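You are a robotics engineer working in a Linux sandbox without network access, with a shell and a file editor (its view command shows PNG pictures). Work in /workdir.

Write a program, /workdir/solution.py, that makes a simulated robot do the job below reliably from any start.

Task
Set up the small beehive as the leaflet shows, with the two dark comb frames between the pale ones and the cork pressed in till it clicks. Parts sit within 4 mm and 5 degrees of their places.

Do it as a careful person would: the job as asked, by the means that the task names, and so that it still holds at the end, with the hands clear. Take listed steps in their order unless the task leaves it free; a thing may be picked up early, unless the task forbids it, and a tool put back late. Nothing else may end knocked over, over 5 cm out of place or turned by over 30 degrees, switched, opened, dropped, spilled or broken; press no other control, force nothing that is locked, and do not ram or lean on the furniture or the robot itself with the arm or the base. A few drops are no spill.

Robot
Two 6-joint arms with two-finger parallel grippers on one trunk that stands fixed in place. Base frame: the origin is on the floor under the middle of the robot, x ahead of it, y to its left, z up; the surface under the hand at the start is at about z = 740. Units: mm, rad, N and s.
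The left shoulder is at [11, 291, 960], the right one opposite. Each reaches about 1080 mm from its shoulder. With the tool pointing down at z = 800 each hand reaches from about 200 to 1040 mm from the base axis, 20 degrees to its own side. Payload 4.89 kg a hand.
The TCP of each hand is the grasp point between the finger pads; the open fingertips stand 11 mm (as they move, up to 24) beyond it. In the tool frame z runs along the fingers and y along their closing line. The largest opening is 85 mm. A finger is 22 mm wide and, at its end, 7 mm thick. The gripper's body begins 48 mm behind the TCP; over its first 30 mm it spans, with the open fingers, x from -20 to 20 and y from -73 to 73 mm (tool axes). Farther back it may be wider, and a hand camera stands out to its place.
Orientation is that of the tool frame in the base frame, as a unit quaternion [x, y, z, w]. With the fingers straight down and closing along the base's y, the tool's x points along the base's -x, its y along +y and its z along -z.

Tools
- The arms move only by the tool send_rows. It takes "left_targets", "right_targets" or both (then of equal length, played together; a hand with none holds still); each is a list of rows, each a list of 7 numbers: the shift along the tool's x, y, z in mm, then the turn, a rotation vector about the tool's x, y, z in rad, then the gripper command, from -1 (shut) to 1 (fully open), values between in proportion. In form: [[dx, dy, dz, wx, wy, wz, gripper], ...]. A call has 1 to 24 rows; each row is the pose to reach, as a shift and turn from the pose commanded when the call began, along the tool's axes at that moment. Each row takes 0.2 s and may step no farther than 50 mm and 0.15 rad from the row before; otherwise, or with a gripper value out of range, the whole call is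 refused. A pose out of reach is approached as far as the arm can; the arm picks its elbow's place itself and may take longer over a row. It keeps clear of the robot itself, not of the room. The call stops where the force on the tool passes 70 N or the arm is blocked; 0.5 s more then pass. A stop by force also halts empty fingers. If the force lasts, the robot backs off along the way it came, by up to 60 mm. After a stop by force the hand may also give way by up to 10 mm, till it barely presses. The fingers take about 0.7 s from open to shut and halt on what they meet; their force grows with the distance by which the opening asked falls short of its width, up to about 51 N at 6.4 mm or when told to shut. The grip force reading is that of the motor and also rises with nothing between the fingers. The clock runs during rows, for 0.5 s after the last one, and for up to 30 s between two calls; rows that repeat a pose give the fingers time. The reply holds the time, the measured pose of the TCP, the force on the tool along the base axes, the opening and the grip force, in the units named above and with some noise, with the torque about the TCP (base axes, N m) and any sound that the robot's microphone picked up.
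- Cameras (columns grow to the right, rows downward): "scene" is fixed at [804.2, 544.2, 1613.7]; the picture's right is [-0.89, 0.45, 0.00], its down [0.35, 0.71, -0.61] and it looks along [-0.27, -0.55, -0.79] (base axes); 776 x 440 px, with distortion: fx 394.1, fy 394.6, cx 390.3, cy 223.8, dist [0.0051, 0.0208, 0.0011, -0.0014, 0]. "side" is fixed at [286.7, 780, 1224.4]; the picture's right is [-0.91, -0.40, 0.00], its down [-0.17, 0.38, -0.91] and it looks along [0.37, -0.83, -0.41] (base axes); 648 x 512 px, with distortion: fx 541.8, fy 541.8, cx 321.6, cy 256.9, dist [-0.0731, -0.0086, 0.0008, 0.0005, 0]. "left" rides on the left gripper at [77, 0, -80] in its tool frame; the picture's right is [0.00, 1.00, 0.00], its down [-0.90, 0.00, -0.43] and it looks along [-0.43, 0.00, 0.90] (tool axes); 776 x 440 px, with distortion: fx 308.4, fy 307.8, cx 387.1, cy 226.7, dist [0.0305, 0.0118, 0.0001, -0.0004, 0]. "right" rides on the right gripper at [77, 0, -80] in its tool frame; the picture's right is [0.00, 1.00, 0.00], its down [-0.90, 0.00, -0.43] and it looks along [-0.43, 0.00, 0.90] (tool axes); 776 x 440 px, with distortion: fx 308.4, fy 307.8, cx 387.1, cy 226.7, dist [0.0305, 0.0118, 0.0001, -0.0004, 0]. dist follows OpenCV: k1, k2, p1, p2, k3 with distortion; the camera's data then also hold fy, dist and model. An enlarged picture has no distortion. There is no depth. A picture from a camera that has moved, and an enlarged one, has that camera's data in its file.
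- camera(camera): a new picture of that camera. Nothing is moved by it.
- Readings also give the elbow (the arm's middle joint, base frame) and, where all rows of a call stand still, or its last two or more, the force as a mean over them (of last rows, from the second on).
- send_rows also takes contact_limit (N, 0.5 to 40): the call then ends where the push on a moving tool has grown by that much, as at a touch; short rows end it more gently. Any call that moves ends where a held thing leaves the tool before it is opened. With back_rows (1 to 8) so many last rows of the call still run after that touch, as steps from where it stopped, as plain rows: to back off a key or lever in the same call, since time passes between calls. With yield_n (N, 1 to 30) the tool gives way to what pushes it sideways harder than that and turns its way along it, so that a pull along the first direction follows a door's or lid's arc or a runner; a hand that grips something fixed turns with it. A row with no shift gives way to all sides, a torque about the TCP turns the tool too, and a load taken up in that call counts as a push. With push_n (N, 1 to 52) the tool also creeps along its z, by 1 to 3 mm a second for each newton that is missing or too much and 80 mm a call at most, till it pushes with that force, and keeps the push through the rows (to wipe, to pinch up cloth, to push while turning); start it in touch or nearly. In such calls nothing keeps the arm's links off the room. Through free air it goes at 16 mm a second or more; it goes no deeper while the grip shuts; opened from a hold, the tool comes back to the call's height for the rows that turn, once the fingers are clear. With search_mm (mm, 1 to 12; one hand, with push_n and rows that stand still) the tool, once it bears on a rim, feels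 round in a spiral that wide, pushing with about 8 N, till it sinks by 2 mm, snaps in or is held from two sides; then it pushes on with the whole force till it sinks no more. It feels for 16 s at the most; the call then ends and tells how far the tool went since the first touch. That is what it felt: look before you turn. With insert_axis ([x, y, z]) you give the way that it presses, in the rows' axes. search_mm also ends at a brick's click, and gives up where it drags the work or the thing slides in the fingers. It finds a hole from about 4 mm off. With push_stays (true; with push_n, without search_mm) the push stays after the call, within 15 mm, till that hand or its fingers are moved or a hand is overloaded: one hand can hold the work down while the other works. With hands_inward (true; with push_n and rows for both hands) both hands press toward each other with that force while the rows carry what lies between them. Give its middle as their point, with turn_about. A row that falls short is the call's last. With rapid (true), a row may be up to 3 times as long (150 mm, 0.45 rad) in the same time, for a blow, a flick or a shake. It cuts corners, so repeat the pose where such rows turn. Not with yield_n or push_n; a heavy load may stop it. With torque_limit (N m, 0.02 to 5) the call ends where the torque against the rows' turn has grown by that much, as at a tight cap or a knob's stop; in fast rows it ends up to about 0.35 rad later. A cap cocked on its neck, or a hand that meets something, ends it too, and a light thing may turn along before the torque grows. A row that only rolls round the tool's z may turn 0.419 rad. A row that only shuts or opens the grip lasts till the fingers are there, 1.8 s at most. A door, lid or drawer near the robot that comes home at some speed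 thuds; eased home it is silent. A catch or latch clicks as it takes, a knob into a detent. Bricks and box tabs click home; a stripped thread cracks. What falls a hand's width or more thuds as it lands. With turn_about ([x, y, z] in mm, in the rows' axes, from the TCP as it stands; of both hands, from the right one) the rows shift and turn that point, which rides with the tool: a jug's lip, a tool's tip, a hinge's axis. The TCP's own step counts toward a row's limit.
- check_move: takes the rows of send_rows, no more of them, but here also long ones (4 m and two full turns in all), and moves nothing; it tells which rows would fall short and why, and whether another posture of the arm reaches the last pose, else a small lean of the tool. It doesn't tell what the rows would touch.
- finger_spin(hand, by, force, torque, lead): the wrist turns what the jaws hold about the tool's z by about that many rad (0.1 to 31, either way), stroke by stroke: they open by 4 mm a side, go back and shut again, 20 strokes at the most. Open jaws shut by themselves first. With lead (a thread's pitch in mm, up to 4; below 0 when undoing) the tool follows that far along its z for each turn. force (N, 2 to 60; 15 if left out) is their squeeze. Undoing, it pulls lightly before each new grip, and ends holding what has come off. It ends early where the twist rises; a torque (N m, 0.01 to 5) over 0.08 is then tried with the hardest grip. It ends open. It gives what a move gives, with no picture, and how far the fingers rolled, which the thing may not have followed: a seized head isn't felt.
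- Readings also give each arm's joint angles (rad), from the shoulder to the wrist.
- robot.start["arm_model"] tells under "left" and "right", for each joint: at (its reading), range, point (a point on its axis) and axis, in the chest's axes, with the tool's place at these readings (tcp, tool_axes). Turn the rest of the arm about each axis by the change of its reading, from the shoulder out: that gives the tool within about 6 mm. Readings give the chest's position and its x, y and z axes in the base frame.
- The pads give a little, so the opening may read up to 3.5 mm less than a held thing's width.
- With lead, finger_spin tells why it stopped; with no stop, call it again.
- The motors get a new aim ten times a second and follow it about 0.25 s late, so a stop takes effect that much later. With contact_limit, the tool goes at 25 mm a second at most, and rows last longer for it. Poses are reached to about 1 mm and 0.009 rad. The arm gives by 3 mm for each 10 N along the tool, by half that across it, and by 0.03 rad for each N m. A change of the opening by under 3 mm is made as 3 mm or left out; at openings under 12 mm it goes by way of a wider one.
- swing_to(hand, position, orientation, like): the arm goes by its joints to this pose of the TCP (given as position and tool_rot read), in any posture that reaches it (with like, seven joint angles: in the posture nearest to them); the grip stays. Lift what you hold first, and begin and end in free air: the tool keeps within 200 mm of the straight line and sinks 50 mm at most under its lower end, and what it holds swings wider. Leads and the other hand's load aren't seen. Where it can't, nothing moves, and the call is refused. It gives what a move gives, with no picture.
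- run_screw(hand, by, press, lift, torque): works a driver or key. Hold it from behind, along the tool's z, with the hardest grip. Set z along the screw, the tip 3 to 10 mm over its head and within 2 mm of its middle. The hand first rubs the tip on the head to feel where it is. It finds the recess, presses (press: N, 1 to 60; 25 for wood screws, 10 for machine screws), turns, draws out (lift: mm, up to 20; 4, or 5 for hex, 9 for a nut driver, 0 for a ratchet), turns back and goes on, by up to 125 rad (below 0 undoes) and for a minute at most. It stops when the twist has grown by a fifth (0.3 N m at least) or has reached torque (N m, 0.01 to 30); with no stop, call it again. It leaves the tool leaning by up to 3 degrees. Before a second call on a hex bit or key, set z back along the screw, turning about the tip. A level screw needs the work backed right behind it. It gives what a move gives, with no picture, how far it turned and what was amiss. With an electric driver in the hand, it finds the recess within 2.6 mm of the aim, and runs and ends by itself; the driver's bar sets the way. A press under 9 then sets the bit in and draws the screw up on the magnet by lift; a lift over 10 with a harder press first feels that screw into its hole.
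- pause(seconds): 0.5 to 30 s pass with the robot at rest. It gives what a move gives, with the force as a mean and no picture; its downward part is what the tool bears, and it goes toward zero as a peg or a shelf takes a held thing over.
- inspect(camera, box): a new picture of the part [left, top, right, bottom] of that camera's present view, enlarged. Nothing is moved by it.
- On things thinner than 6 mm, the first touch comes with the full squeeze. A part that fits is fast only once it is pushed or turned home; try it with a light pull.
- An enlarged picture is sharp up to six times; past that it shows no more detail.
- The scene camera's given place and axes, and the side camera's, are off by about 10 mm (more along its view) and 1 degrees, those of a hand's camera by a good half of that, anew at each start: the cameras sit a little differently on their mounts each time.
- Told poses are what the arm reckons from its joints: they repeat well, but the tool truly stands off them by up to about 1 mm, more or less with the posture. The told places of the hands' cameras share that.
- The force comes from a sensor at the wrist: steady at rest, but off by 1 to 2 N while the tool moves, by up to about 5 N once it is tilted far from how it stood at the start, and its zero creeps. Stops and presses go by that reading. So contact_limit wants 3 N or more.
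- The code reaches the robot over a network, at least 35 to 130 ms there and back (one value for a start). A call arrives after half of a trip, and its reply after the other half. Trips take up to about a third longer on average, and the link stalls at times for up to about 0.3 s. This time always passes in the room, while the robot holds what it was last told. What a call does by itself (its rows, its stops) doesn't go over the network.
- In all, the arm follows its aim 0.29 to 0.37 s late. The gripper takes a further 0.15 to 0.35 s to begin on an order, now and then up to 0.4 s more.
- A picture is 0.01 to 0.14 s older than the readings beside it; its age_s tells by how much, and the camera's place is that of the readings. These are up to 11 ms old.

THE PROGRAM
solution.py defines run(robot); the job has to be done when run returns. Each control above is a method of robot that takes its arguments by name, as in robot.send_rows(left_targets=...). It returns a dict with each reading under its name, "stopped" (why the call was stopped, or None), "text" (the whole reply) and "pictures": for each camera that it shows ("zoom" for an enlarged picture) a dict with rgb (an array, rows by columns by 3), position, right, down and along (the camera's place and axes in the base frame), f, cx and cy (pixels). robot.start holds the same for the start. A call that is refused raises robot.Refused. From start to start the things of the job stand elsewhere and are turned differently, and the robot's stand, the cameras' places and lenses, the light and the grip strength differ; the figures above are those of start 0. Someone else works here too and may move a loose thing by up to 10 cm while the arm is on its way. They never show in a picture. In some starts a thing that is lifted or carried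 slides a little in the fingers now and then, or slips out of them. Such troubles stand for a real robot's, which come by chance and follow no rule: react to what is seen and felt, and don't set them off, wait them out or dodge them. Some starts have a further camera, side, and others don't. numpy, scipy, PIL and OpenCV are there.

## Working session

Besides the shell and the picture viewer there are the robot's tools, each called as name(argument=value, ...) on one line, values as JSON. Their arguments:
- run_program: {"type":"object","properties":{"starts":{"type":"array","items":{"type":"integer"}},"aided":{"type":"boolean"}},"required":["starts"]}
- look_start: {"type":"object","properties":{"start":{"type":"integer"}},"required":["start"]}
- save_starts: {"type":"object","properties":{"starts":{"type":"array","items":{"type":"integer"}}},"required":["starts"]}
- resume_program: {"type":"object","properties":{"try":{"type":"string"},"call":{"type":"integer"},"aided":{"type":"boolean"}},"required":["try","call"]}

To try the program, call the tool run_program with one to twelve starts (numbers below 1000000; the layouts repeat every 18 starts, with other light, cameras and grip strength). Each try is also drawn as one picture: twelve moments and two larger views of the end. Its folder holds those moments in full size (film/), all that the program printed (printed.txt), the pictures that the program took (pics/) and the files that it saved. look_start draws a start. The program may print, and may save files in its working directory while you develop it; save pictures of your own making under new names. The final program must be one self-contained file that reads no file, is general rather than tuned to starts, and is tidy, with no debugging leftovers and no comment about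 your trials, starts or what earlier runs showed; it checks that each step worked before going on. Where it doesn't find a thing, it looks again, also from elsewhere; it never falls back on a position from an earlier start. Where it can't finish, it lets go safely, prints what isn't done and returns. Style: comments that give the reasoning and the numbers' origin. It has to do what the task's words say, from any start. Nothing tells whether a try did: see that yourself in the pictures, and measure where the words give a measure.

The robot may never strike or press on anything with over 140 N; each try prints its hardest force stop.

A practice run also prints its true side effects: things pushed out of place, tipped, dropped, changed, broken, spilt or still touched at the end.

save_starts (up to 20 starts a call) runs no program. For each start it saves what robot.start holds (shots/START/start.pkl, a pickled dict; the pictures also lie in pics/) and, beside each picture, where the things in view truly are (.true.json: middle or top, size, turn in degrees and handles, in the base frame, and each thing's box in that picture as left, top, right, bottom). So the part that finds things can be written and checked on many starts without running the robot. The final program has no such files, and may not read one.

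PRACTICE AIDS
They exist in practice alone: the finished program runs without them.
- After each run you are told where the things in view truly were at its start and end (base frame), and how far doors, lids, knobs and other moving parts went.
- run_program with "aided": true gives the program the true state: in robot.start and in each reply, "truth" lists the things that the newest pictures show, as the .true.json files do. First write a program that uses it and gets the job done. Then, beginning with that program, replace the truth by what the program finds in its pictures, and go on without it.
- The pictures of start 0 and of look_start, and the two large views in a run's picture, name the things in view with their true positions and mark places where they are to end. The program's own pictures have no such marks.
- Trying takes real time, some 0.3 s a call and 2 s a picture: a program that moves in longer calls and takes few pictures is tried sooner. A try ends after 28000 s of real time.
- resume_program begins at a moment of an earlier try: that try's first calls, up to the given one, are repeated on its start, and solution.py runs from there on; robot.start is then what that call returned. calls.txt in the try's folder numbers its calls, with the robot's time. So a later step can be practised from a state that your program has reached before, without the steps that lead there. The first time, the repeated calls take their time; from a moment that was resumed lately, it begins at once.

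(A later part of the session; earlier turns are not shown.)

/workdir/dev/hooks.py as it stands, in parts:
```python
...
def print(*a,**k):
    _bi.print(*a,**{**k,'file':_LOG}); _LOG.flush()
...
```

```bash
cd /workdir && sed -n 300,730p src/60_task.py
```

```text
        """The ways to draw a part from one pose to another, as (score, arm, press)."""
        for arm in self.arms:
            with supposed(part, start):
                presses = list(self.takings(part, arm, part.drags))
            for score, press in presses:
                score += self.rate(arm, [end @ press.pose], press.opening, [part])
                if score > -np.inf:
                    yield score, arm, press

    def hauling(self, part):
        """The fewest steps that draw a part within reach of a grip, as its poses after each."""
        def pose_at(node):
            x, y, yaw = node * HAUL_STEP
            return about_middle(part.model, part.pose, shift(x, y) @ turn(z=yaw))

        paths, reached = [[np.zeros(3)]], {(0, 0, 0)}
        for path in islice(paths, 400):
            start = pose_at(path[-1])
            # It may lie against something to begin with.
            margin = min(2 * TIGHT, self.leeway(part, start)) - 0.5
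            for step in np.array(list(product((0, -1, 1), repeat=3)))[3:]:
                node = path[-1] + step
                key, end = (*node[:2], node[2] % 12), pose_at(node)
                if (key not in reached
                        and all(self.leeway(part, pose_at(path[-1] + step * share)) > margin
                                for share in (1, 0.5, 0.25))
                        and any(self.pressings(part, start, end))):
                    reached.add(key)
                    paths.append(path + [node])
                    with supposed(part, end):
                        arrived = self.within_reach(part)
                    if arrived:
                        return [pose_at(node) for node in paths[-1][1:]]
        return []

    # Fetching

    def approach(self, arm, part, grip):
        """Bring the hand to a part, with a look from afar and one from close by."""
        alone = not arm.partner.held
        arm.opening, part.astray = grip.opening, alone
        for back in (STAND_OFF, 35):
            pose = part.pose @ grip.pose @ shift(z=-back)
            self.go(arm, pose, alone) if back == STAND_OFF else arm.sidle(pose)
            if not alone:
                # In the other hand it can't be far off, even if it doesn't show against the light.
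                self.refit(part, arm.look(), PASSED_ON, reaches=(6, 10))
            elif not self.refit(part, arm.look()):
                raise Setback(f'the {part.name} is not where it was')
        arm.sidle(part.pose @ grip.pose @ shift(z=-28))

    def close_in(self, arm, part, grip):
        self.approach(arm, part, grip)
        if arm.feel(part.pose @ grip.pose, careful=0, limit=6):
            raise Setback(f'the fingers met something beside the {part.name}')
        arm.take(part, grip.width)
        arm.used, part.astray, part.fallen = grip, False, False
        part.model = part.fallen_model if grip in part.first_grips else part.usual_model

    def lift(self, arm, pose):
        """The pose straight above at which the hand and its part have come free of all things."""
        poses = [shift(z=z) @ pose for z in range(50, 200, 15)]
        poses = [pose for pose in poses if Posture(arm, pose).spare > 0] or poses[:1]
        return next((p for p in poses if self.clearance(arm, p, arm.width) > 25), poses[-1])

    def haul(self, part):
        """Draw a part that lies flat, where no grip gets at it, to a better place."""
        if not any(self.pressings(part, part.pose, part.pose)) or self.within_reach(part):
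            return
        for goal in self.hauling(part):
            arm, press = best_of(self.pressings(part, part.pose, goal), f'the {part.name} is stuck')
            self.approach(arm, part, press)
            if not arm.feel(part.pose @ press.pose @ shift(z=8), careful=12, limit=4):
                raise Setback(f'the fingers do not meet the {part.name}')
            under = inv(arm.pose) @ part.pose
            line = Line(arm, arm.pose, goal @ inv(under))
            # With 5 N the pads take it along, and would slip before it could harm anything.
            arm.send([line.at(share) for share in np.linspace(-0.2, 1.1, 20).clip(0, 1)], push_n=5)
            arm.send([arm.aim] * 4, push_n=1)
            part.pose, part.fallen = goal, False
            arm.back_off(STAND_OFF)
            if not self.refit(part, arm.look()):
                raise Setback(f'the {part.name} did not follow the fingers')
            part.astray = False

    def make_room(self, part):
        """Shift a part that stands in the way, and is still to be built in anyway."""
        for blocker in (self.roof, self.board, self.feeder):
            if (not blocker.done and blocker is not part and blocker.pose is not None
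                    and norm(blocker.middle - part.middle) < blocker.model.radius + 150):
                clearing = self.clearing(part, blocker)
                if clearing:
                    self.shift_part(blocker, *clearing)
                    return

    def restage(self, part):
        """Set a part down anew, if the grips that get at it are no good for putting it in."""
        stagings = [] if self.plan(part) else list(islice(self.stagings(part), 5))
        if stagings:
            self.shift_part(part, *best_of(stagings))

    def shift_part(self, part, arm, grip, pose):
        self.take_up(part, arm, grip)
        part.home = pose
        self.put_back(arm)

    def fetch(self, part):
        plan = self.plan(part)
        for remedy in (self.haul, self.make_room, self.restage):
            if self.room(part, plan) < TIGHT:
                remedy(part)
                plan = self.plan(part)
        if plan is None:
            part.astray = True
            raise Setback(f'no arm can take the {part.name} as it lies')
        self.take_up(part, *plan)
        return plan[0]

    def take_up(self, part, arm, grip):
        if not part.fallen:
            part.home = part.pose
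        self.close_in(arm, part, grip)
        taken = arm.grasp
        arm.move(self.lift(arm, arm.pose))
        if grip in part.first_grips:
            # It may be too near the camera to be seen; then the other hand will look.
            self.see_held(arm, arm.look())
            return
        self.check_held(arm, arm.look())
        # A grip that has lost half its depth might not last the way.
        if (arm.grasp @ inv(taken))[2, 3] > 9 and grip in part.grips and part.home is not None:
            self.put_back(arm)
            raise Setback(f'the {part.name} slid in the fingers')

    def free_spot(self, arm):
        """The nearest pose at which the hand, pointing down, has its part on free table."""
        tool = upright(0, 0, 0, lean_and_yaw(arm.pose)[1])
        for pose in self.free_places(arm.held, [tool @ arm.grasp], 30):
            if self.rate(arm, [pose @ inv(arm.grasp)], arm.width + 8, [arm.held]) > -np.inf:
                return pose @ inv(arm.grasp)
        raise Setback(f'there is no room for the {arm.held.name}')

    def put_back(self, arm):
        """Set the held part down where it came from, or else on the table, where it may tip."""
        part = arm.held
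        goal, part.home = None if part.home is None else part.home @ inv(arm.grasp), None
        anywhere = goal is None or self.rate(arm, [goal], arm.width + 4, [part]) == -np.inf
        goal = self.free_spot(arm) if anywhere else goal
        self.go(arm, self.lift(arm, goal))
        arm.feel(shift(z=-4) @ goal, careful=12)
        if gap(arm.pose, goal)[0] > 5 and not anywhere:
            raise Setback(f'the {part.name} cannot be set down there')
        part.astray = anywhere
        arm.release()
        self.get_clear(arm)

    def hand_over(self, giver):
        part, taker = giver.held, giver.partner
        first = Grip(inv(giver.grasp), giver.used.width, 0, 0)
        grip, pose = best_of(self.passings(part, giver, first),
                             f'the {part.name} cannot be passed on')
        self.go(giver, pose @ inv(giver.grasp))
        if not self.see_held(giver, giver.look()):
            taker.opening = grip.opening
            self.go(taker, part.pose @ grip.pose @ shift(z=-STAND_OFF), alone=False)
            self.see_held(giver, taker.look())
        self.close_in(taker, part, grip)
        giver.held, part.home = None, None
        giver.grip(giver.used.width + 12)
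        giver.back_off(STAND_OFF)
        return taker

    def see_held(self, arm, view):
        """Measure how the part sits in the fingers, where it may have swung round; tells whether
        it was seen."""
        part, freedom, sure = arm.held, IN_HAND.copy(), SURE_FIT
        if part is self.cork:
            freedom[4] = 0.02  # it is too light to swing
        elif arm.used in part.first_grips:
            freedom[3:] = 0.1  # narrow edges don't settle it
        elif part in self.frames:
            freedom[3:5] = 0.002  # it hangs balanced, and its bar alone hardly shows a swing
        elif part is self.board:
            freedom[5] = 0.1  # its collar is round
        elif part is self.gate and self.hidden(part.pose[:3, 3], view.eye, part):
            freedom[4], sure = 0.002, 0  # its swing doesn't show while the box hides its foot
        pads = arm.pose @ shift(z=fingertips(arm.width) - 8)
        before = inv(pads) @ part.pose
        seen = self.refit(part, view, freedom, arm.pose, reaches=(6, 10))
        # So near the camera, a slide of 5 mm is already beyond a fit's reach.
        changes = [] if seen and seen.quality > sure else [shift(x=x) for x in both_ways(6, 12, 18)]
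        changes += [] if seen else [turn(y=swing * DEG) for swing in range(-90, 91, 10)]
        fits = [Fit([view], part.model, pads @ change @ before, np.maximum(freedom, IN_HAND),
                    arm.pose, self.others(part)) for change in changes]
        quality, support = (seen.quality, seen.support) if seen else (0, 19)
        better = [fit for fit in fits
                  if fit.quality > max(0.6, quality + 0.06) and fit.support > support]
        # Found points speak for a fit; missed ones, and a long slide, against it.
        options = [(fit.support - 2 * fit.missed - gap(pads, fit.pose @ inv(before))[0] / 2,
                    fit.pose) for fit in better]
        if options:
            part.pose, = best_of(options)
        arm.grasp = inv(arm.pose) @ part.pose
        return bool(seen or options)

    def check_held(self, arm, view):
        if not self.see_held(arm, view):
            arm.held.astray, arm.held.home = True, None
            raise Setback(f'the {arm.held.name} does not sit in the fingers as it did')

    # Building in

    def goal(self, arm, height, nudge=(0, 0)):
        """The tool's pose that holds its part this high over the seat."""
        return self.box.pose @ shift(*nudge, height) @ arm.held.seat @ inv(arm.grasp)

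    def height(self, part):
        return (inv(self.box.pose @ part.seat) @ part.pose)[2, 3]

    def bring(self, arm):
        """Carry the part to the box, and make sure that this stands where it did."""
        part = arm.held
        part.seat, = best_of([self.putting(part, arm, arm.used)],
                             f'the {part.name} cannot be put in')
        options = []
        for glance in GLANCES:
            aside = self.box.pose @ shift(*glance) @ part.entry @ part.seat
            pose = aside @ inv(arm.grasp)
            options.append((self.rate(arm, [pose], arm.width) - norm(glance) / 200
                            + 3 * self.box_sight(arm, part, aside, arm.used), pose))
        self.go(arm, *best_of(options, f'the {arm.side} arm does not reach the box'))
        view = arm.look()
        self.check_held(arm, view)
        self.see_box(view)
        self.go(arm, self.box.pose @ part.entry @ part.seat @ inv(arm.grasp))

    def line_up(self, arm, height, nudge):
        """Hold the part over its seat; part and box are measured in the same picture, so
        the errors of the camera's and the arm's place drop out."""
        for _ in range(3):
            arm.sidle(self.goal(arm, height, nudge))
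            view = arm.look()
            self.check_held(arm, view)
            self.see_box(view, ())
            off, askew = gap(arm.held.pose, self.goal(arm, height, nudge) @ arm.grasp)
            if off < 2 and askew < 1 * DEG:
                return

    def lower(self, arm, check, below):
        """Take the part from one height down to the next, or, if that is 0, onto its seat."""
        part = arm.held
        # The gate rubs in its guides, with up to the 7 N at which the box slides.
        limit = 10 if part is self.gate else 5
        for nudge in NUDGES:
            self.line_up(arm, check, nudge)
            # It is aimed 4 mm under the seat, so that the touch tells when it is there.
            lowest = max(below or -4, self.least_height(part, self.goal(arm, 0), arm.width))
            touched = arm.feel(self.goal(arm, lowest, nudge), careful=12, limit=limit)
            # The collar's hole leaves the cork less play than the arm's steps. Under a light push
            # its bevel mostly finds the way; if not, the hole is felt for.
            for search in ({}, {'search_mm': 3}):
                if part is self.cork and self.height(part) > 10:
                    arm.send([arm.aim] * 12, push_n=8, **search)
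            # A frame's height is known to 4 mm only; within 9 mm it is well into its notches.
            low_enough = max(lowest + 2.5, 9 if part in self.frames else 2.5)
            if not touched or self.height(part) < low_enough:
                return
        raise Setback(f'the {part.name} catches {self.height(part):.0f} mm above its seat')

    def press_cork(self, arm):
        """Press on the cork with shut fingers, harder step by step, until it clicks."""
        arm.back_off(25)
        arm.grip(0)
        # A slanting push would shove the light box along, so the hand is set upright over the cork.
        above = place(self.cork.pose, CORK.high[2] * UP) + (8 + fingertips(0)) * UP
        arm.sidle(upright(*above, lean_and_yaw(arm.pose)[1]))
        arm.feel(arm.pose @ shift(z=18))
        # Such fits take up to 45 N; 52 N is the most that a call may ask.
        for force in (15, 28, 40, 52, 52):
            self.cork.done = 'snap' in arm.heard or 'click' in arm.heard
            if self.cork.done:
                break
            arm.send([arm.aim] * 6, push_n=force)
        # The arm gives under the push, and has to unbend before it moves on.
        arm.send([arm.aim] * 8, push_n=1)

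    def put_in(self, arm):
        part = arm.held
        self.bring(arm)
        arm.heard = ''
        for check, below in zip(part.checks, (*part.checks[1:], 0)):
            self.lower(arm, check, below)
        arm.release()
        part.astray = True
        if part is self.cork:
            self.press_cork(arm)
        arm.back_off(STAND_OFF)
        self.check_seated(arm, part)
        if not part.done:
            raise Setback(f'the {part.name} is not home')

    def check_seated(self, arm, part):
        """See whether a part is home. Two pictures, 80 mm apart, tell its height as well."""
        views = [arm.look()]
        sides = [arm.pose @ shift(y=side) for side in (-80, 80)]
        self.go(arm, max(sides, key=lambda pose: self.rate(arm, [pose], arm.width)))
        views.append(arm.look())
        for view in views:
            self.see_box(view, [6])
        seat, freedom = self.box.pose @ part.seat, NEARBY * [2, 2, 2, 1, 1, 1]
        fit = Fit(views, part.usual_model, seat, freedom, None, self.others(part), 4)
        # The task allows 4 mm; a part that has caught on an edge is 8 mm off or more.
        # The cork looks home before it is, so only its click counts.
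        if part is not self.cork and fit.quality > 0.45 and fit.support > 20:
            points = np.vstack([edges.points for edges in fit.edges])
            offsets = norm(place(fit.pose, points) - place(seat, points), axis=1)
            part.done = np.percentile(offsets, 90) < 4
        if part.done:
            part.model, part.astray, part.fallen = part.usual_model, False, False
            self.follow_box()

    # Setbacks

    def get_clear(self, arm):
        """Draw an empty hand back, and lift the hand and what it holds over all things."""
        if not arm.held:
            arm.grip(arm.width + 4)
            if self.clearance(arm, arm.pose, arm.width) < 30:
                arm.back_off(STAND_OFF)
        points = place(arm.pose, hand_points(round(arm.width)))
        if arm.held:
            points = np.vstack([points, place(arm.held.pose, arm.held.surface)])
        lift = TABLE_Z + RIM_Z + 30 - points[:, 2].min()
        if lift > 0:
            arm.toward(shift(z=lift) @ arm.pose)

    def find_again(self, thing):
        """Look for a thing that was moved or has fallen: near its last place, then all over."""
        last, views = thing.pose, []
        near = [] if last is None else self.circle(shift(*thing.middle[:2], TABLE_Z + RIM_Z))
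        thing.pose = None
        try:
            for count, view in enumerate(chain(near, self.look_around(self.arms)), 1):
                views = views[-5:] + [view]
                if thing is self.box:
                    found = self.locate(thing, [view])
                else:
                    guesses = [pose for pose in (last, thing.home) if pose is not None]
                    found = count % 3 == 0 and self.locate_anyhow(thing, views, guesses)
                if found:
                    thing.astray = False
                    return
            raise Setback(f'the {thing.name} is not to be found')
        finally:
            thing.pose = last if thing.pose is None else thing.pose

    def recover(self, part):
        """Get the hands clear, and find out how things stand now."""
        for arm in sorted(self.arms, key=lambda arm: arm.held is not None):
            self.get_clear(arm)
        holder = self.holder()
        # Taking a part anew also clears up any doubt as to how it sits in the fingers.
        if holder and (part.home is not None or part.astray or self.box.astray
                       or holder.held is not part):
            self.put_back(holder)
        if self.box.astray:
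            for built_in in self.parts:
                built_in.pose = None if built_in.done else built_in.pose
            self.find_again(self.box)
            self.follow_box()
        # What slips out just over its seat may well have dropped into it; what doesn't go in
        # may be blocked by another part.
        if part.seat is not None and norm((part.pose - self.box.pose @ part.seat)[:2, 3]) < 30:
            spot = levelled(self.box.pose @ part.seat) @ shift(z=RIM_Z - 50)
            for arm, _ in islice(self.hover(spot, ALONG_X), 1):
                self.check_seated(arm, part)
        for thing in self.missing():
            if thing.astray or (thing is part and part.pose is None):
                self.find_again(thing)

    def holder(self):
        return next((arm for arm in self.arms if arm.held), None)

    def missing(self):
        return [part for part in self.parts if not part.done]

    def build_in(self, part, again):
        if again or part.pose is None or part.astray or self.holder():
            self.recover(part)
        if not part.done:
            arm = self.holder() or self.fetch(part)
            self.put_in(self.hand_over(arm) if arm.used in part.first_grips else arm)

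    def leave(self):
        """Put down what is still held, and take both hands away."""
        for arm in sorted(self.arms, key=lambda arm: arm.held is not None):
            self.get_clear(arm)
            if arm.held:
                self.put_back(arm)
        for arm in self.arms:
            self.park(arm)


def persist(step):
    """Try a step, which is told whether this is a renewed try; tells whether it worked at last."""
    for attempt in range(ATTEMPTS):
        try:
            step(attempt > 0)
            return True
        # The other two arise where a picture leaves a computation without data.
        except (Setback, ValueError, cv2.error) as trouble:
            print(f'Setback: {trouble}.')
    return False


def run(robot):
    job = Job(robot)
    if persist(lambda again: job.survey()):
        for part in job.parts:
            if not persist(lambda again: job.build_in(part, again)):
                break
    persist(lambda again: job.leave())
    names = ', '.join(part.name for part in job.missing())
    print(f'Not built in: {names}.' if names else 'The hive is set up.')
```

run_program(starts=[132,133,134,135])

```text
start 132: the program ran to its end; ended at 754 s after 359 calls; force stops 0; side effects: none; picture: runs/049_start132/film.png
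truly, at the start (base frame, mm): hive box middle [561.0, -39.0, 802.0], turned 180.0 degrees; foundation frame middle [660.0, -215.0, 798.0], turned -90.0 degrees; comb frame middle [660.0, -265.0, 798.0], turned -90.0 degrees; comb frame middle [660.0, -365.0, 798.0], turned -90.0 degrees; foundation frame middle [660.0, -315.0, 798.0], turned -90.0 degrees; syrup feeder middle [587.0, 144.0, 790.0], turned -28.0 degrees; entrance gate middle [456.0, 117.0, 744.0], turned -165.0 degrees; crown board middle [490.0, -281.0, 752.0], turned -89.0 degrees; hive roof middle [527.0, 354.0, 786.0], turned -8.0 degrees; cork middle [661.0, 509.0, 753.0], turned 80.0 degrees; leaflet middle [903.0, 320.0, 873.0], turned -83.0 degrees
truly, at the end (base frame, mm): hive box middle [563.0, -39.0, 802.0], turned 180.0 degrees; foundation frame middle [642.0, -52.0, 806.0], turned 0.0 degrees; comb frame middle [606.0, -52.0, 806.0], turned 0.0 degrees; comb frame middle [569.0, -52.0, 806.0], turned 0.0 degrees; foundation frame middle [533.0, -52.0, 806.0], turned 0.0 degrees; syrup feeder middle [489.0, -52.0, 802.0], turned 0.0 degrees; entrance gate middle [606.0, 39.0, 796.0], turned 180.0 degrees; crown board middle [563.0, -52.0, 868.0], turned 179.0 degrees; hive roof middle [562.0, -52.0, 894.0], turned 0.0 degrees; cork middle [563.0, -52.0, 881.0], turned -1.0 degrees
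Setback: the gate slipped out of the fingers.
Setback: the gate slipped out of the fingers.
Setback: the roof slipped out of the fingers.
The hive is set up.

start 133: the program ran to its end; ended at 534 s after 270 calls; force stops 0; side effects: none; picture: runs/049_start133/film.png
truly, at the start (base frame, mm): hive box middle [714.0, -70.0, 802.0], turned 10.0 degrees; foundation frame middle [610.0, -215.0, 798.0], turned -90.0 degrees; comb frame middle [610.0, -265.0, 798.0], turned -90.0 degrees; comb frame middle [610.0, -365.0, 798.0], turned -90.0 degrees; foundation frame middle [610.0, -315.0, 798.0], turned -90.0 degrees; syrup feeder middle [419.0, -41.0, 790.0], turned 27.0 degrees; entrance gate middle [473.0, 476.0, 744.0], turned 139.0 degrees; crown board middle [430.0, -335.0, 752.0], turned -92.0 degrees; hive roof middle [519.0, 279.0, 786.0], turned -96.0 degrees; cork middle [700.0, 476.0, 753.0], turned 180.0 degrees; leaflet middle [863.0, 343.0, 873.0], turned -82.0 degrees
truly, at the end (base frame, mm): hive box middle [714.0, -70.0, 802.0], turned 10.0 degrees; foundation frame middle [633.0, -70.0, 806.0], turned 10.0 degrees; comb frame middle [669.0, -66.0, 806.0], turned 10.0 degrees; comb frame middle [704.0, -59.0, 806.0], turned 10.0 degrees; foundation frame middle [740.0, -53.0, 806.0], turned 10.0 degrees; syrup feeder middle [784.0, -44.0, 802.0], turned 10.0 degrees; entrance gate middle [684.0, -154.0, 796.0], turned 10.0 degrees; crown board middle [712.0, -58.0, 868.0], turned 10.0 degrees; hive roof middle [711.0, -57.0, 894.0], turned -170.0 degrees; cork middle [712.0, -58.0, 881.0], turned 130.0 degrees
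The hive is set up.

start 134: the program ran to its end; ended at 553 s after 283 calls; force stops 0; side effects: none; picture: runs/049_start134/film.png
truly, at the start (base frame, mm): hive box middle [662.0, -22.0, 802.0], turned -94.0 degrees; foundation frame middle [710.0, -215.0, 798.0], turned -90.0 degrees; comb frame middle [710.0, -265.0, 798.0], turned -90.0 degrees; comb frame middle [710.0, -365.0, 798.0], turned -90.0 degrees; foundation frame middle [710.0, -315.0, 798.0], turned -90.0 degrees; syrup feeder middle [778.0, 186.0, 790.0], turned 17.0 degrees; entrance gate middle [641.0, 534.0, 744.0], turned 51.0 degrees; crown board middle [533.0, -314.0, 752.0], turned -98.0 degrees; hive roof middle [566.0, 285.0, 786.0], turned -89.0 degrees; cork middle [791.0, 521.0, 753.0], turned 77.0 degrees; leaflet middle [959.0, 294.0, 873.0], turned -82.0 degrees
truly, at the end (base frame, mm): hive box middle [663.0, -20.0, 802.0], turned -95.0 degrees; foundation frame middle [684.0, 58.0, 806.0], turned -95.0 degrees; comb frame middle [679.0, 22.0, 806.0], turned -95.0 degrees; comb frame middle [676.0, -14.0, 806.0], turned -95.0 degrees; foundation frame middle [673.0, -50.0, 806.0], turned -95.0 degrees; syrup feeder middle [670.0, -94.0, 802.0], turned 85.0 degrees; entrance gate middle [589.0, 30.0, 796.0], turned -95.0 degrees; crown board middle [676.0, -21.0, 868.0], turned -95.0 degrees; hive roof middle [676.0, -21.0, 894.0], turned -95.0 degrees; cork middle [676.0, -21.0, 881.0], turned 32.0 degrees
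Setback: the crown board is not where it was.
The hive is set up.

start 135: the program ran to its end; ended at 524 s after 270 calls; force stops 0; side effects: none; picture: runs/049_start135/film.png
truly, at the start (base frame, mm): hive box middle [475.0, -125.0, 802.0], turned -154.0 degrees; foundation frame middle [560.0, -315.0, 798.0], turned -90.0 degrees; comb frame middle [560.0, -365.0, 798.0], turned -90.0 degrees; comb frame middle [560.0, -465.0, 798.0], turned -90.0 degrees; foundation frame middle [560.0, -415.0, 798.0], turned -90.0 degrees; syrup feeder middle [600.0, 100.0, 790.0], turned -90.0 degrees; entrance gate middle [472.0, 371.0, 744.0], turned 56.0 degrees; crown board middle [369.0, -433.0, 752.0], turned -87.0 degrees; hive roof middle [404.0, 182.0, 786.0], turned -86.0 degrees; cork middle [580.0, 304.0, 753.0], turned 37.0 degrees; leaflet middle [802.0, 221.0, 873.0], turned -83.0 degrees
truly, at the end (base frame, mm): hive box middle [476.0, -125.0, 802.0], turned -154.0 degrees; foundation frame middle [553.0, -101.0, 806.0], turned -154.0 degrees; comb frame middle [520.0, -117.0, 806.0], turned -154.0 degrees; comb frame middle [488.0, -133.0, 806.0], turned -154.0 degrees; foundation frame middle [456.0, -149.0, 806.0], turned -154.0 degrees; syrup feeder middle [416.0, -169.0, 802.0], turned -154.0 degrees; entrance gate middle [480.0, -36.0, 796.0], turned -154.0 degrees; crown board middle [482.0, -136.0, 868.0], turned -154.0 degrees; hive roof middle [481.0, -136.0, 894.0], turned -153.0 degrees; cork middle [482.0, -136.0, 881.0], turned -15.0 degrees
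The hive is set up.
```

run_program(starts=[136,137,138,139])

```text
start 136: the program ran to its end; ended at 526 s after 268 calls; force stops 0; side effects: none; picture: runs/050_start136/film.png
truly, at the start (base frame, mm): hive box middle [546.0, 60.0, 802.0], turned 110.0 degrees; foundation frame middle [610.0, -215.0, 798.0], turned -90.0 degrees; comb frame middle [610.0, -265.0, 798.0], turned -90.0 degrees; comb frame middle [610.0, -365.0, 798.0], turned -90.0 degrees; foundation frame middle [610.0, -315.0, 798.0], turned -90.0 degrees; syrup feeder middle [803.0, -71.0, 790.0], turned 180.0 degrees; entrance gate middle [646.0, 402.0, 744.0], turned 102.0 degrees; crown board middle [427.0, -314.0, 752.0], turned -93.0 degrees; hive roof middle [452.0, 337.0, 786.0], turned -5.0 degrees; cork middle [635.0, 471.0, 753.0], turned 2.0 degrees; leaflet middle [838.0, 317.0, 873.0], turned -88.0 degrees
truly, at the end (base frame, mm): hive box middle [547.0, 59.0, 802.0], turned 110.0 degrees; foundation frame middle [560.0, -20.0, 806.0], turned -70.0 degrees; comb frame middle [549.0, 14.0, 806.0], turned -70.0 degrees; comb frame middle [536.0, 48.0, 806.0], turned -70.0 degrees; foundation frame middle [525.0, 82.0, 806.0], turned -70.0 degrees; syrup feeder middle [509.0, 123.0, 802.0], turned 110.0 degrees; entrance gate middle [634.0, 45.0, 796.0], turned 110.0 degrees; crown board middle [535.0, 55.0, 868.0], turned -70.0 degrees; hive roof middle [533.0, 55.0, 894.0], turned -70.0 degrees; cork middle [535.0, 55.0, 881.0], turned -39.0 degrees
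The hive is set up.

start 137: the program ran to its end; ended at 528 s after 261 calls; force stops 0; side effects: none; picture: runs/050_start137/film.png
truly, at the start (base frame, mm): hive box middle [476.0, -115.0, 802.0], turned -22.0 degrees; foundation frame middle [610.0, -315.0, 798.0], turned -90.0 degrees; comb frame middle [610.0, -365.0, 798.0], turned -90.0 degrees; comb frame middle [610.0, -465.0, 798.0], turned -90.0 degrees; foundation frame middle [610.0, -415.0, 798.0], turned -90.0 degrees; syrup feeder middle [652.0, 106.0, 790.0], turned -85.0 degrees; entrance gate middle [688.0, 17.0, 744.0], turned -13.0 degrees; crown board middle [425.0, -399.0, 752.0], turned -90.0 degrees; hive roof middle [462.0, 180.0, 786.0], turned -95.0 degrees; cork middle [617.0, 332.0, 753.0], turned -145.0 degrees; leaflet middle [835.0, 175.0, 873.0], turned -88.0 degrees
truly, at the end (base frame, mm): hive box middle [475.0, -115.0, 802.0], turned -22.0 degrees; foundation frame middle [407.0, -72.0, 806.0], turned -22.0 degrees; comb frame middle [440.0, -86.0, 806.0], turned -22.0 degrees; comb frame middle [473.0, -100.0, 806.0], turned -22.0 degrees; foundation frame middle [507.0, -114.0, 806.0], turned -22.0 degrees; syrup feeder middle [549.0, -130.0, 802.0], turned -22.0 degrees; entrance gate middle [406.0, -171.0, 796.0], turned -22.0 degrees; crown board middle [480.0, -103.0, 868.0], turned -22.0 degrees; hive roof middle [479.0, -102.0, 894.0], turned -22.0 degrees; cork middle [480.0, -103.0, 881.0], turned 171.0 degrees
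The hive is set up.

start 138: the program ran to its end; ended at 534 s after 255 calls; force stops 0; side effects: none; picture: runs/050_start138/film.png
truly, at the start (base frame, mm): hive box middle [494.0, -53.0, 802.0], turned -105.0 degrees; foundation frame middle [660.0, -265.0, 798.0], turned -90.0 degrees; comb frame middle [660.0, -315.0, 798.0], turned -90.0 degrees; comb frame middle [660.0, -415.0, 798.0], turned -90.0 degrees; foundation frame middle [660.0, -365.0, 798.0], turned -90.0 degrees; syrup feeder middle [705.0, 68.0, 790.0], turned -56.0 degrees; entrance gate middle [651.0, 204.0, 744.0], turned 3.0 degrees; crown board middle [482.0, -367.0, 752.0], turned -100.0 degrees; hive roof middle [492.0, 251.0, 786.0], turned 95.0 degrees; cork middle [711.0, 351.0, 753.0], turned 9.0 degrees
truly, at the end (base frame, mm): hive box middle [494.0, -53.0, 802.0], turned -105.0 degrees; foundation frame middle [528.0, 21.0, 806.0], turned -105.0 degrees; comb frame middle [517.0, -14.0, 806.0], turned -105.0 degrees; comb frame middle [508.0, -49.0, 806.0], turned -105.0 degrees; foundation frame middle [499.0, -84.0, 806.0], turned -105.0 degrees; syrup feeder middle [488.0, -128.0, 802.0], turned 76.0 degrees; entrance gate middle [430.0, 9.0, 796.0], turned -105.0 degrees; crown board middle [507.0, -56.0, 868.0], turned -105.0 degrees; hive roof middle [508.0, -56.0, 894.0], turned 75.0 degrees; cork middle [507.0, -56.0, 881.0], turned -20.0 degrees
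The hive is set up.

start 139: the program ran to its end; ended at 663 s after 301 calls; force stops 0; side effects: none; picture: runs/050_start139/film.png
truly, at the start (base frame, mm): hive box middle [554.0, -93.0, 802.0], turned 84.0 degrees; foundation frame middle [710.0, -265.0, 798.0], turned -90.0 degrees; comb frame middle [710.0, -315.0, 798.0], turned -90.0 degrees; comb frame middle [710.0, -415.0, 798.0], turned -90.0 degrees; foundation frame middle [710.0, -365.0, 798.0], turned -90.0 degrees; syrup feeder middle [763.0, 49.0, 790.0], turned -6.0 degrees; entrance gate middle [568.0, 76.0, 744.0], turned -90.0 degrees; crown board middle [533.0, -355.0, 752.0], turned -100.0 degrees; hive roof middle [558.0, 262.0, 786.0], turned -93.0 degrees; cork middle [778.0, 326.0, 753.0], turned -120.0 degrees
truly, at the end (base frame, mm): hive box middle [554.0, -94.0, 802.0], turned 84.0 degrees; foundation frame middle [532.0, -171.0, 806.0], turned -96.0 degrees; comb frame middle [536.0, -136.0, 806.0], turned -96.0 degrees; comb frame middle [541.0, -100.0, 806.0], turned -96.0 degrees; foundation frame middle [544.0, -64.0, 806.0], turned -96.0 degrees; syrup feeder middle [549.0, -20.0, 802.0], turned -97.0 degrees; entrance gate middle [626.0, -146.0, 796.0], turned 84.0 degrees; crown board middle [540.0, -93.0, 868.0], turned 84.0 degrees; hive roof middle [542.0, -93.0, 894.0], turned 83.0 degrees; cork middle [540.0, -93.0, 881.0], turned 107.0 degrees
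Setback: the gate did not follow the fingers.
The hive is set up.
```

run_program(starts=[140,141,142,143])

```text
start 140: the program ran to its end; ended at 526 s after 266 calls; force stops 0; side effects: none; picture: runs/051_start140/film.png
truly, at the start (base frame, mm): hive box middle [566.0, 28.0, 802.0], turned -91.0 degrees; foundation frame middle [710.0, -215.0, 798.0], turned -90.0 degrees; comb frame middle [710.0, -265.0, 798.0], turned -90.0 degrees; comb frame middle [710.0, -365.0, 798.0], turned -90.0 degrees; foundation frame middle [710.0, -315.0, 798.0], turned -90.0 degrees; syrup feeder middle [775.0, 133.0, 790.0], turned -176.0 degrees; entrance gate middle [716.0, 193.0, 744.0], turned -175.0 degrees; crown board middle [511.0, -270.0, 752.0], turned -90.0 degrees; hive roof middle [560.0, 290.0, 786.0], turned -90.0 degrees; cork middle [786.0, 432.0, 753.0], turned 55.0 degrees
truly, at the end (base frame, mm): hive box middle [567.0, 30.0, 802.0], turned -92.0 degrees; foundation frame middle [581.0, 109.0, 806.0], turned -92.0 degrees; comb frame middle [581.0, 72.0, 806.0], turned -92.0 degrees; comb frame middle [580.0, 36.0, 806.0], turned -91.0 degrees; foundation frame middle [579.0, 0.0, 806.0], turned -92.0 degrees; syrup feeder middle [577.0, -44.0, 802.0], turned -92.0 degrees; entrance gate middle [490.0, 75.0, 796.0], turned -92.0 degrees; crown board middle [580.0, 29.0, 868.0], turned -92.0 degrees; hive roof middle [580.0, 30.0, 894.0], turned 89.0 degrees; cork middle [580.0, 29.0, 881.0], turned -1.0 degrees
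The hive is set up.

start 141: the program ran to its end; ended at 599 s after 293 calls; force stops 0; side effects: none; picture: runs/051_start141/film.png
truly, at the start (base frame, mm): hive box middle [579.0, -41.0, 802.0], turned 0.0 degrees; foundation frame middle [610.0, -215.0, 798.0], turned -90.0 degrees; comb frame middle [610.0, -265.0, 798.0], turned -90.0 degrees; comb frame middle [610.0, -365.0, 798.0], turned -90.0 degrees; foundation frame middle [610.0, -315.0, 798.0], turned -90.0 degrees; syrup feeder middle [651.0, 190.0, 790.0], turned 47.0 degrees; entrance gate middle [657.0, 358.0, 766.0], turned 1.0 degrees; crown board middle [438.0, -343.0, 752.0], turned -88.0 degrees; hive roof middle [457.0, 255.0, 786.0], turned -88.0 degrees; cork middle [582.0, 441.0, 753.0], turned 73.0 degrees; leaflet middle [869.0, 244.0, 873.0], turned -80.0 degrees
truly, at the end (base frame, mm): hive box middle [579.0, -41.0, 802.0], turned 0.0 degrees; foundation frame middle [500.0, -28.0, 806.0], turned 0.0 degrees; comb frame middle [536.0, -28.0, 806.0], turned 0.0 degrees; comb frame middle [572.0, -29.0, 806.0], turned 0.0 degrees; foundation frame middle [608.0, -28.0, 806.0], turned 0.0 degrees; syrup feeder middle [653.0, -28.0, 802.0], turned -180.0 degrees; entrance gate middle [537.0, -119.0, 796.0], turned 0.0 degrees; crown board middle [579.0, -28.0, 868.0], turned 0.0 degrees; hive roof middle [578.0, -28.0, 894.0], turned 0.0 degrees; cork middle [579.0, -28.0, 881.0], turned 15.0 degrees
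Setback: the feeder slipped out of the fingers.
The hive is set up.

start 142: the program ran to its end; ended at 578 s after 297 calls; force stops 0; side effects: none; picture: runs/051_start142/film.png
truly, at the start (base frame, mm): hive box middle [606.0, -92.0, 802.0], turned -89.0 degrees; foundation frame middle [710.0, -265.0, 798.0], turned -90.0 degrees; comb frame middle [710.0, -315.0, 798.0], turned -90.0 degrees; comb frame middle [710.0, -415.0, 798.0], turned -90.0 degrees; foundation frame middle [710.0, -365.0, 798.0], turned -90.0 degrees; syrup feeder middle [750.0, 195.0, 790.0], turned -99.0 degrees; entrance gate middle [836.0, -56.0, 744.0], turned -174.0 degrees; crown board middle [533.0, -392.0, 752.0], turned -94.0 degrees; hive roof middle [554.0, 198.0, 786.0], turned -93.0 degrees; cork middle [707.0, 327.0, 753.0], turned 61.0 degrees
truly, at the end (base frame, mm): hive box middle [606.0, -90.0, 802.0], turned -89.0 degrees; foundation frame middle [619.0, -10.0, 806.0], turned -89.0 degrees; comb frame middle [619.0, -46.0, 806.0], turned -89.0 degrees; comb frame middle [619.0, -82.0, 806.0], turned -89.0 degrees; foundation frame middle [619.0, -118.0, 806.0], turned -89.0 degrees; syrup feeder middle [621.0, -163.0, 802.0], turned -89.0 degrees; entrance gate middle [528.0, -48.0, 796.0], turned -89.0 degrees; crown board middle [619.0, -89.0, 868.0], turned -89.0 degrees; hive roof middle [618.0, -89.0, 894.0], turned -89.0 degrees; cork middle [619.0, -89.0, 881.0], turned 91.0 degrees
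Setback: the first dark frame slipped out of the fingers.
The hive is set up.

start 143: the program ran to its end; ended at 532 s after 266 calls; force stops 0; side effects: none; picture: runs/051_start143/film.png
truly, at the start (base frame, mm): hive box middle [486.0, -97.0, 802.0], turned 15.0 degrees; foundation frame middle [610.0, -265.0, 798.0], turned -90.0 degrees; comb frame middle [610.0, -315.0, 798.0], turned -90.0 degrees; comb frame middle [610.0, -415.0, 798.0], turned -90.0 degrees; foundation frame middle [610.0, -365.0, 798.0], turned -90.0 degrees; syrup feeder middle [643.0, 179.0, 790.0], turned 101.0 degrees; entrance gate middle [684.0, 92.0, 744.0], turned 12.0 degrees; crown board middle [434.0, -352.0, 752.0], turned -91.0 degrees; hive roof middle [460.0, 226.0, 786.0], turned -90.0 degrees; cork middle [659.0, 395.0, 753.0], turned 51.0 degrees; leaflet middle [857.0, 193.0, 873.0], turned -82.0 degrees
truly, at the end (base frame, mm): hive box middle [484.0, -98.0, 802.0], turned 15.0 degrees; foundation frame middle [404.0, -105.0, 806.0], turned 15.0 degrees; comb frame middle [439.0, -97.0, 806.0], turned 15.0 degrees; comb frame middle [474.0, -88.0, 806.0], turned 15.0 degrees; foundation frame middle [509.0, -78.0, 806.0], turned 15.0 degrees; syrup feeder middle [552.0, -66.0, 802.0], turned 15.0 degrees; entrance gate middle [463.0, -184.0, 796.0], turned 15.0 degrees; crown board middle [481.0, -85.0, 868.0], turned 15.0 degrees; hive roof middle [482.0, -86.0, 894.0], turned -165.0 degrees; cork middle [481.0, -85.0, 881.0], turned 16.0 degrees
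The hive is set up.
```

```bash
cd /workdir && ls runs/049_start132 && cat > /tmp/measure.py <<'EOF'
import numpy as np
# box x,y,yaw ; 4 frames, feeder, gate, board, roof, cork : (x,y,z,yaw)
T={
132:[(563,-39,802,180),(642,-52,806,0),(606,-52,806,0),(569,-52,806,0),(533,-52,806,0),(489,-52,802,0),(606,39,796,180),(563,-52,868,179),(562,-52,894,0),(563,-52,881,0)],
133:[(714,-70,802,10),(633,-70,806,10),(669,-66,806,10),(704,-59,806,10),(740,-53,806,10),(784,-44,802,10),(684,-154,796,10),(712,-58,868,10),(711,-57,894,-170),(712,-58,881,0)],
134:[(663,-20,802,-95),(684,58,806,-95),(679,22,806,-95),(676,-14,806,-95),(673,-50,806,-95),(670,-94,802,85),(589,30,796,-95),(676,-21,868,-95),(676,-21,894,-95),(676,-21,881,0)],
135:[(476,-125,802,-154),(553,-101,806,-154),(520,-117,806,-154),(488,-133,806,-154),(456,-149,806,-154),(416,-169,802,-154),(480,-36,796,-154),(482,-136,868,-154),(481,-136,894,-153),(482,-136,881,0)],
136:[(547,59,802,110),(560,-20,806,-70),(549,14,806,-70),(536,48,806,-70),(525,82,806,-70),(509,123,802,110),(634,45,796,110),(535,55,868,-70),(533,55,894,-70),(535,55,881,0)],
137:[(475,-115,802,-22),(407,-72,806,-22),(440,-86,806,-22),(473,-100,806,-22),(507,-114,806,-22),(549,-130,802,-22),(406,-171,796,-22),(480,-103,868,-22),(479,-102,894,-22),(480,-103,881,0)],
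138:[(494,-53,802,-105),(528,21,806,-105),(517,-14,806,-105),(508,-49,806,-105),(499,-84,806,-105),(488,-128,802,76),(430,9,796,-105),(507,-56,868,-105),(508,-56,894,75),(507,-56,881,0)],
139:[(554,-94,802,84),(532,-171,806,-96),(536,-136,806,-96),(541,-100,806,-96),(544,-64,806,-96),(549,-20,802,-97),(626,-146,796,84),(540,-93,868,84),(542,-93,894,83),(540,-93,881,0)],
140:[(567,30,802,-92),(581,109,806,-92),(581,72,806,-92),(580,36,806,-91),(579,0,806,-92),(577,-44,802,-92),(490,75,796,-92),(580,29,868,-92),(580,30,894,89),(580,29,881,0)],
141:[(579,-41,802,0),(500,-28,806,0),(536,-28,806,0),(572,-29,806,0),(608,-28,806,0),(653,-28,802,-180),(537,-119,796,0),(579,-28,868,0),(578,-28,894,0),(579,-28,881,0)],
142:[(606,-90,802,-89),(619,-10,806,-89),(619,-46,806,-89),(619,-82,806,-89),(619,-118,806,-89),(621,-163,802,-89),(528,-48,796,-89),(619,-89,868,-89),(618,-89,894,-89),(619,-89,881,0)],
143:[(484,-98,802,15),(404,-105,806,15),(439,-97,806,15),(474,-88,806,15),(509,-78,806,15),(552,-66,802,15),(463,-184,796,15),(481,-85,868,15),(482,-86,894,-165),(481,-85,881,0)]}
want=np.array([(-79,0),(-43,0),(-7,0),(29,0),(74,0),(-43,-90.5),(0,0),(0,0),(0,0)])+[0,13]
for s,r in T.items():
    r=np.array(r,float);a=np.radians(r[0,3]);R=np.array([[np.cos(a),-np.sin(a)],[np.sin(a),np.cos(a)]])
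    d=np.linalg.norm((r[1:,:2]-r[0,:2])@R-want,axis=1);t=abs((r[1:-1,3]-r[0,3]+90)%180-90)
    print(s,'worst mm %.1f'%d.max(),'worst deg',t.max(),'z',r[1:,2].astype(int))
EOF
python3 /tmp/measure.py; cat src/*.py | cmp - solution.py && echo final-build; grep -n -i "thud" runs/049_*/calls.txt runs/05[01]_*/calls.txt | head; grep -c . runs/049_start132/calls.txt; grep -n -E "open\(|imread|pickle|truth" solution.py
```

```text
calls.txt
film
film.png
pics
printed.txt
solution.py
132 worst mm 1.0 worst deg 1.0 z [806 806 806 806 802 796 868 894 881]
133 worst mm 1.4 worst deg 0.0 z [806 806 806 806 802 796 868 894 881]
134 worst mm 1.2 worst deg 0.0 z [806 806 806 806 802 796 868 894 881]
135 worst mm 1.1 worst deg 1.0 z [806 806 806 806 802 796 868 894 881]
136 worst mm 1.8 worst deg 0.0 z [806 806 806 806 802 796 868 894 881]
137 worst mm 1.4 worst deg 0.0 z [806 806 806 806 802 796 868 894 881]
138 worst mm 1.5 worst deg 1.0 z [806 806 806 806 802 796 868 894 881]
139 worst mm 1.3 worst deg 1.0 z [806 806 806 806 802 796 868 894 881]
140 worst mm 1.8 worst deg 1.0 z [806 806 806 806 802 796 868 894 881]
141 worst mm 1.1 worst deg 0.0 z [806 806 806 806 802 796 868 894 881]
142 worst mm 1.6 worst deg 0.0 z [806 806 806 806 802 796 868 894 881]
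143 worst mm 1.5 worst deg 0.0 z [806 806 806 806 802 796 868 894 881]
final-build
359
```

View /workdir/runs/049_start132/film.png

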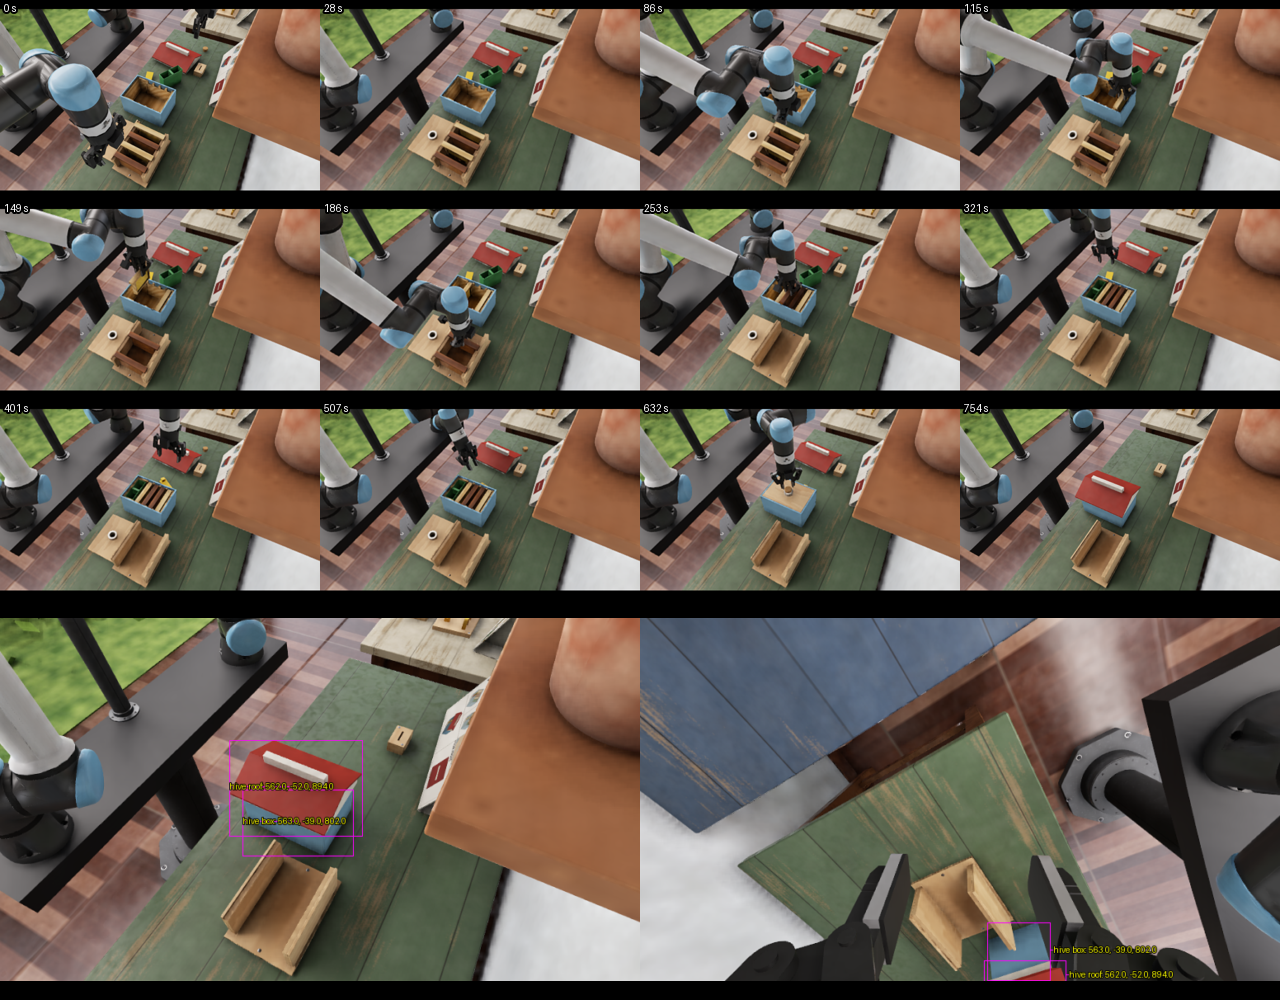

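View /workdir/runs/050_start139/film.png

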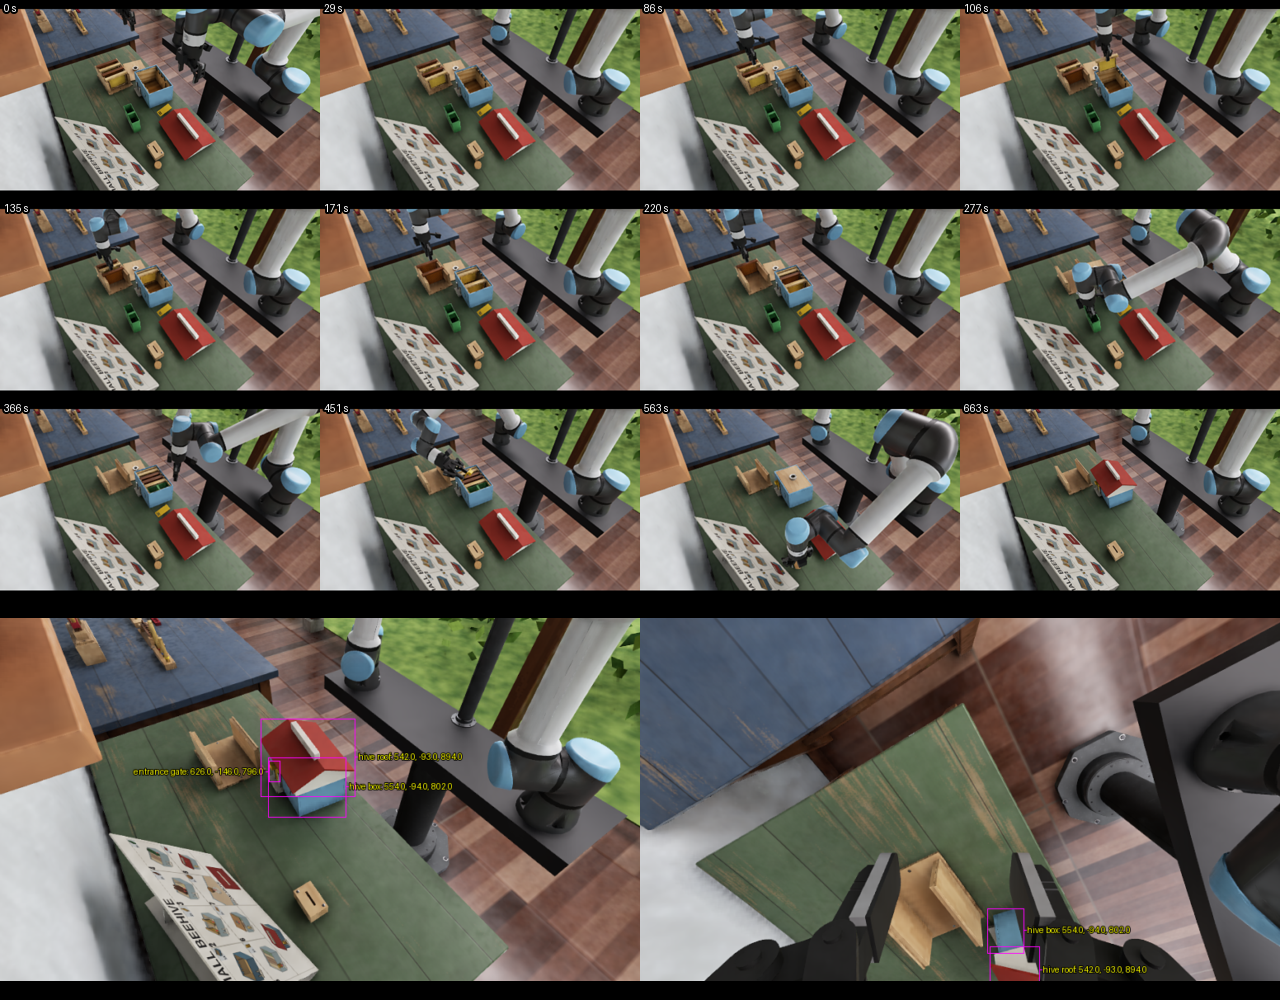

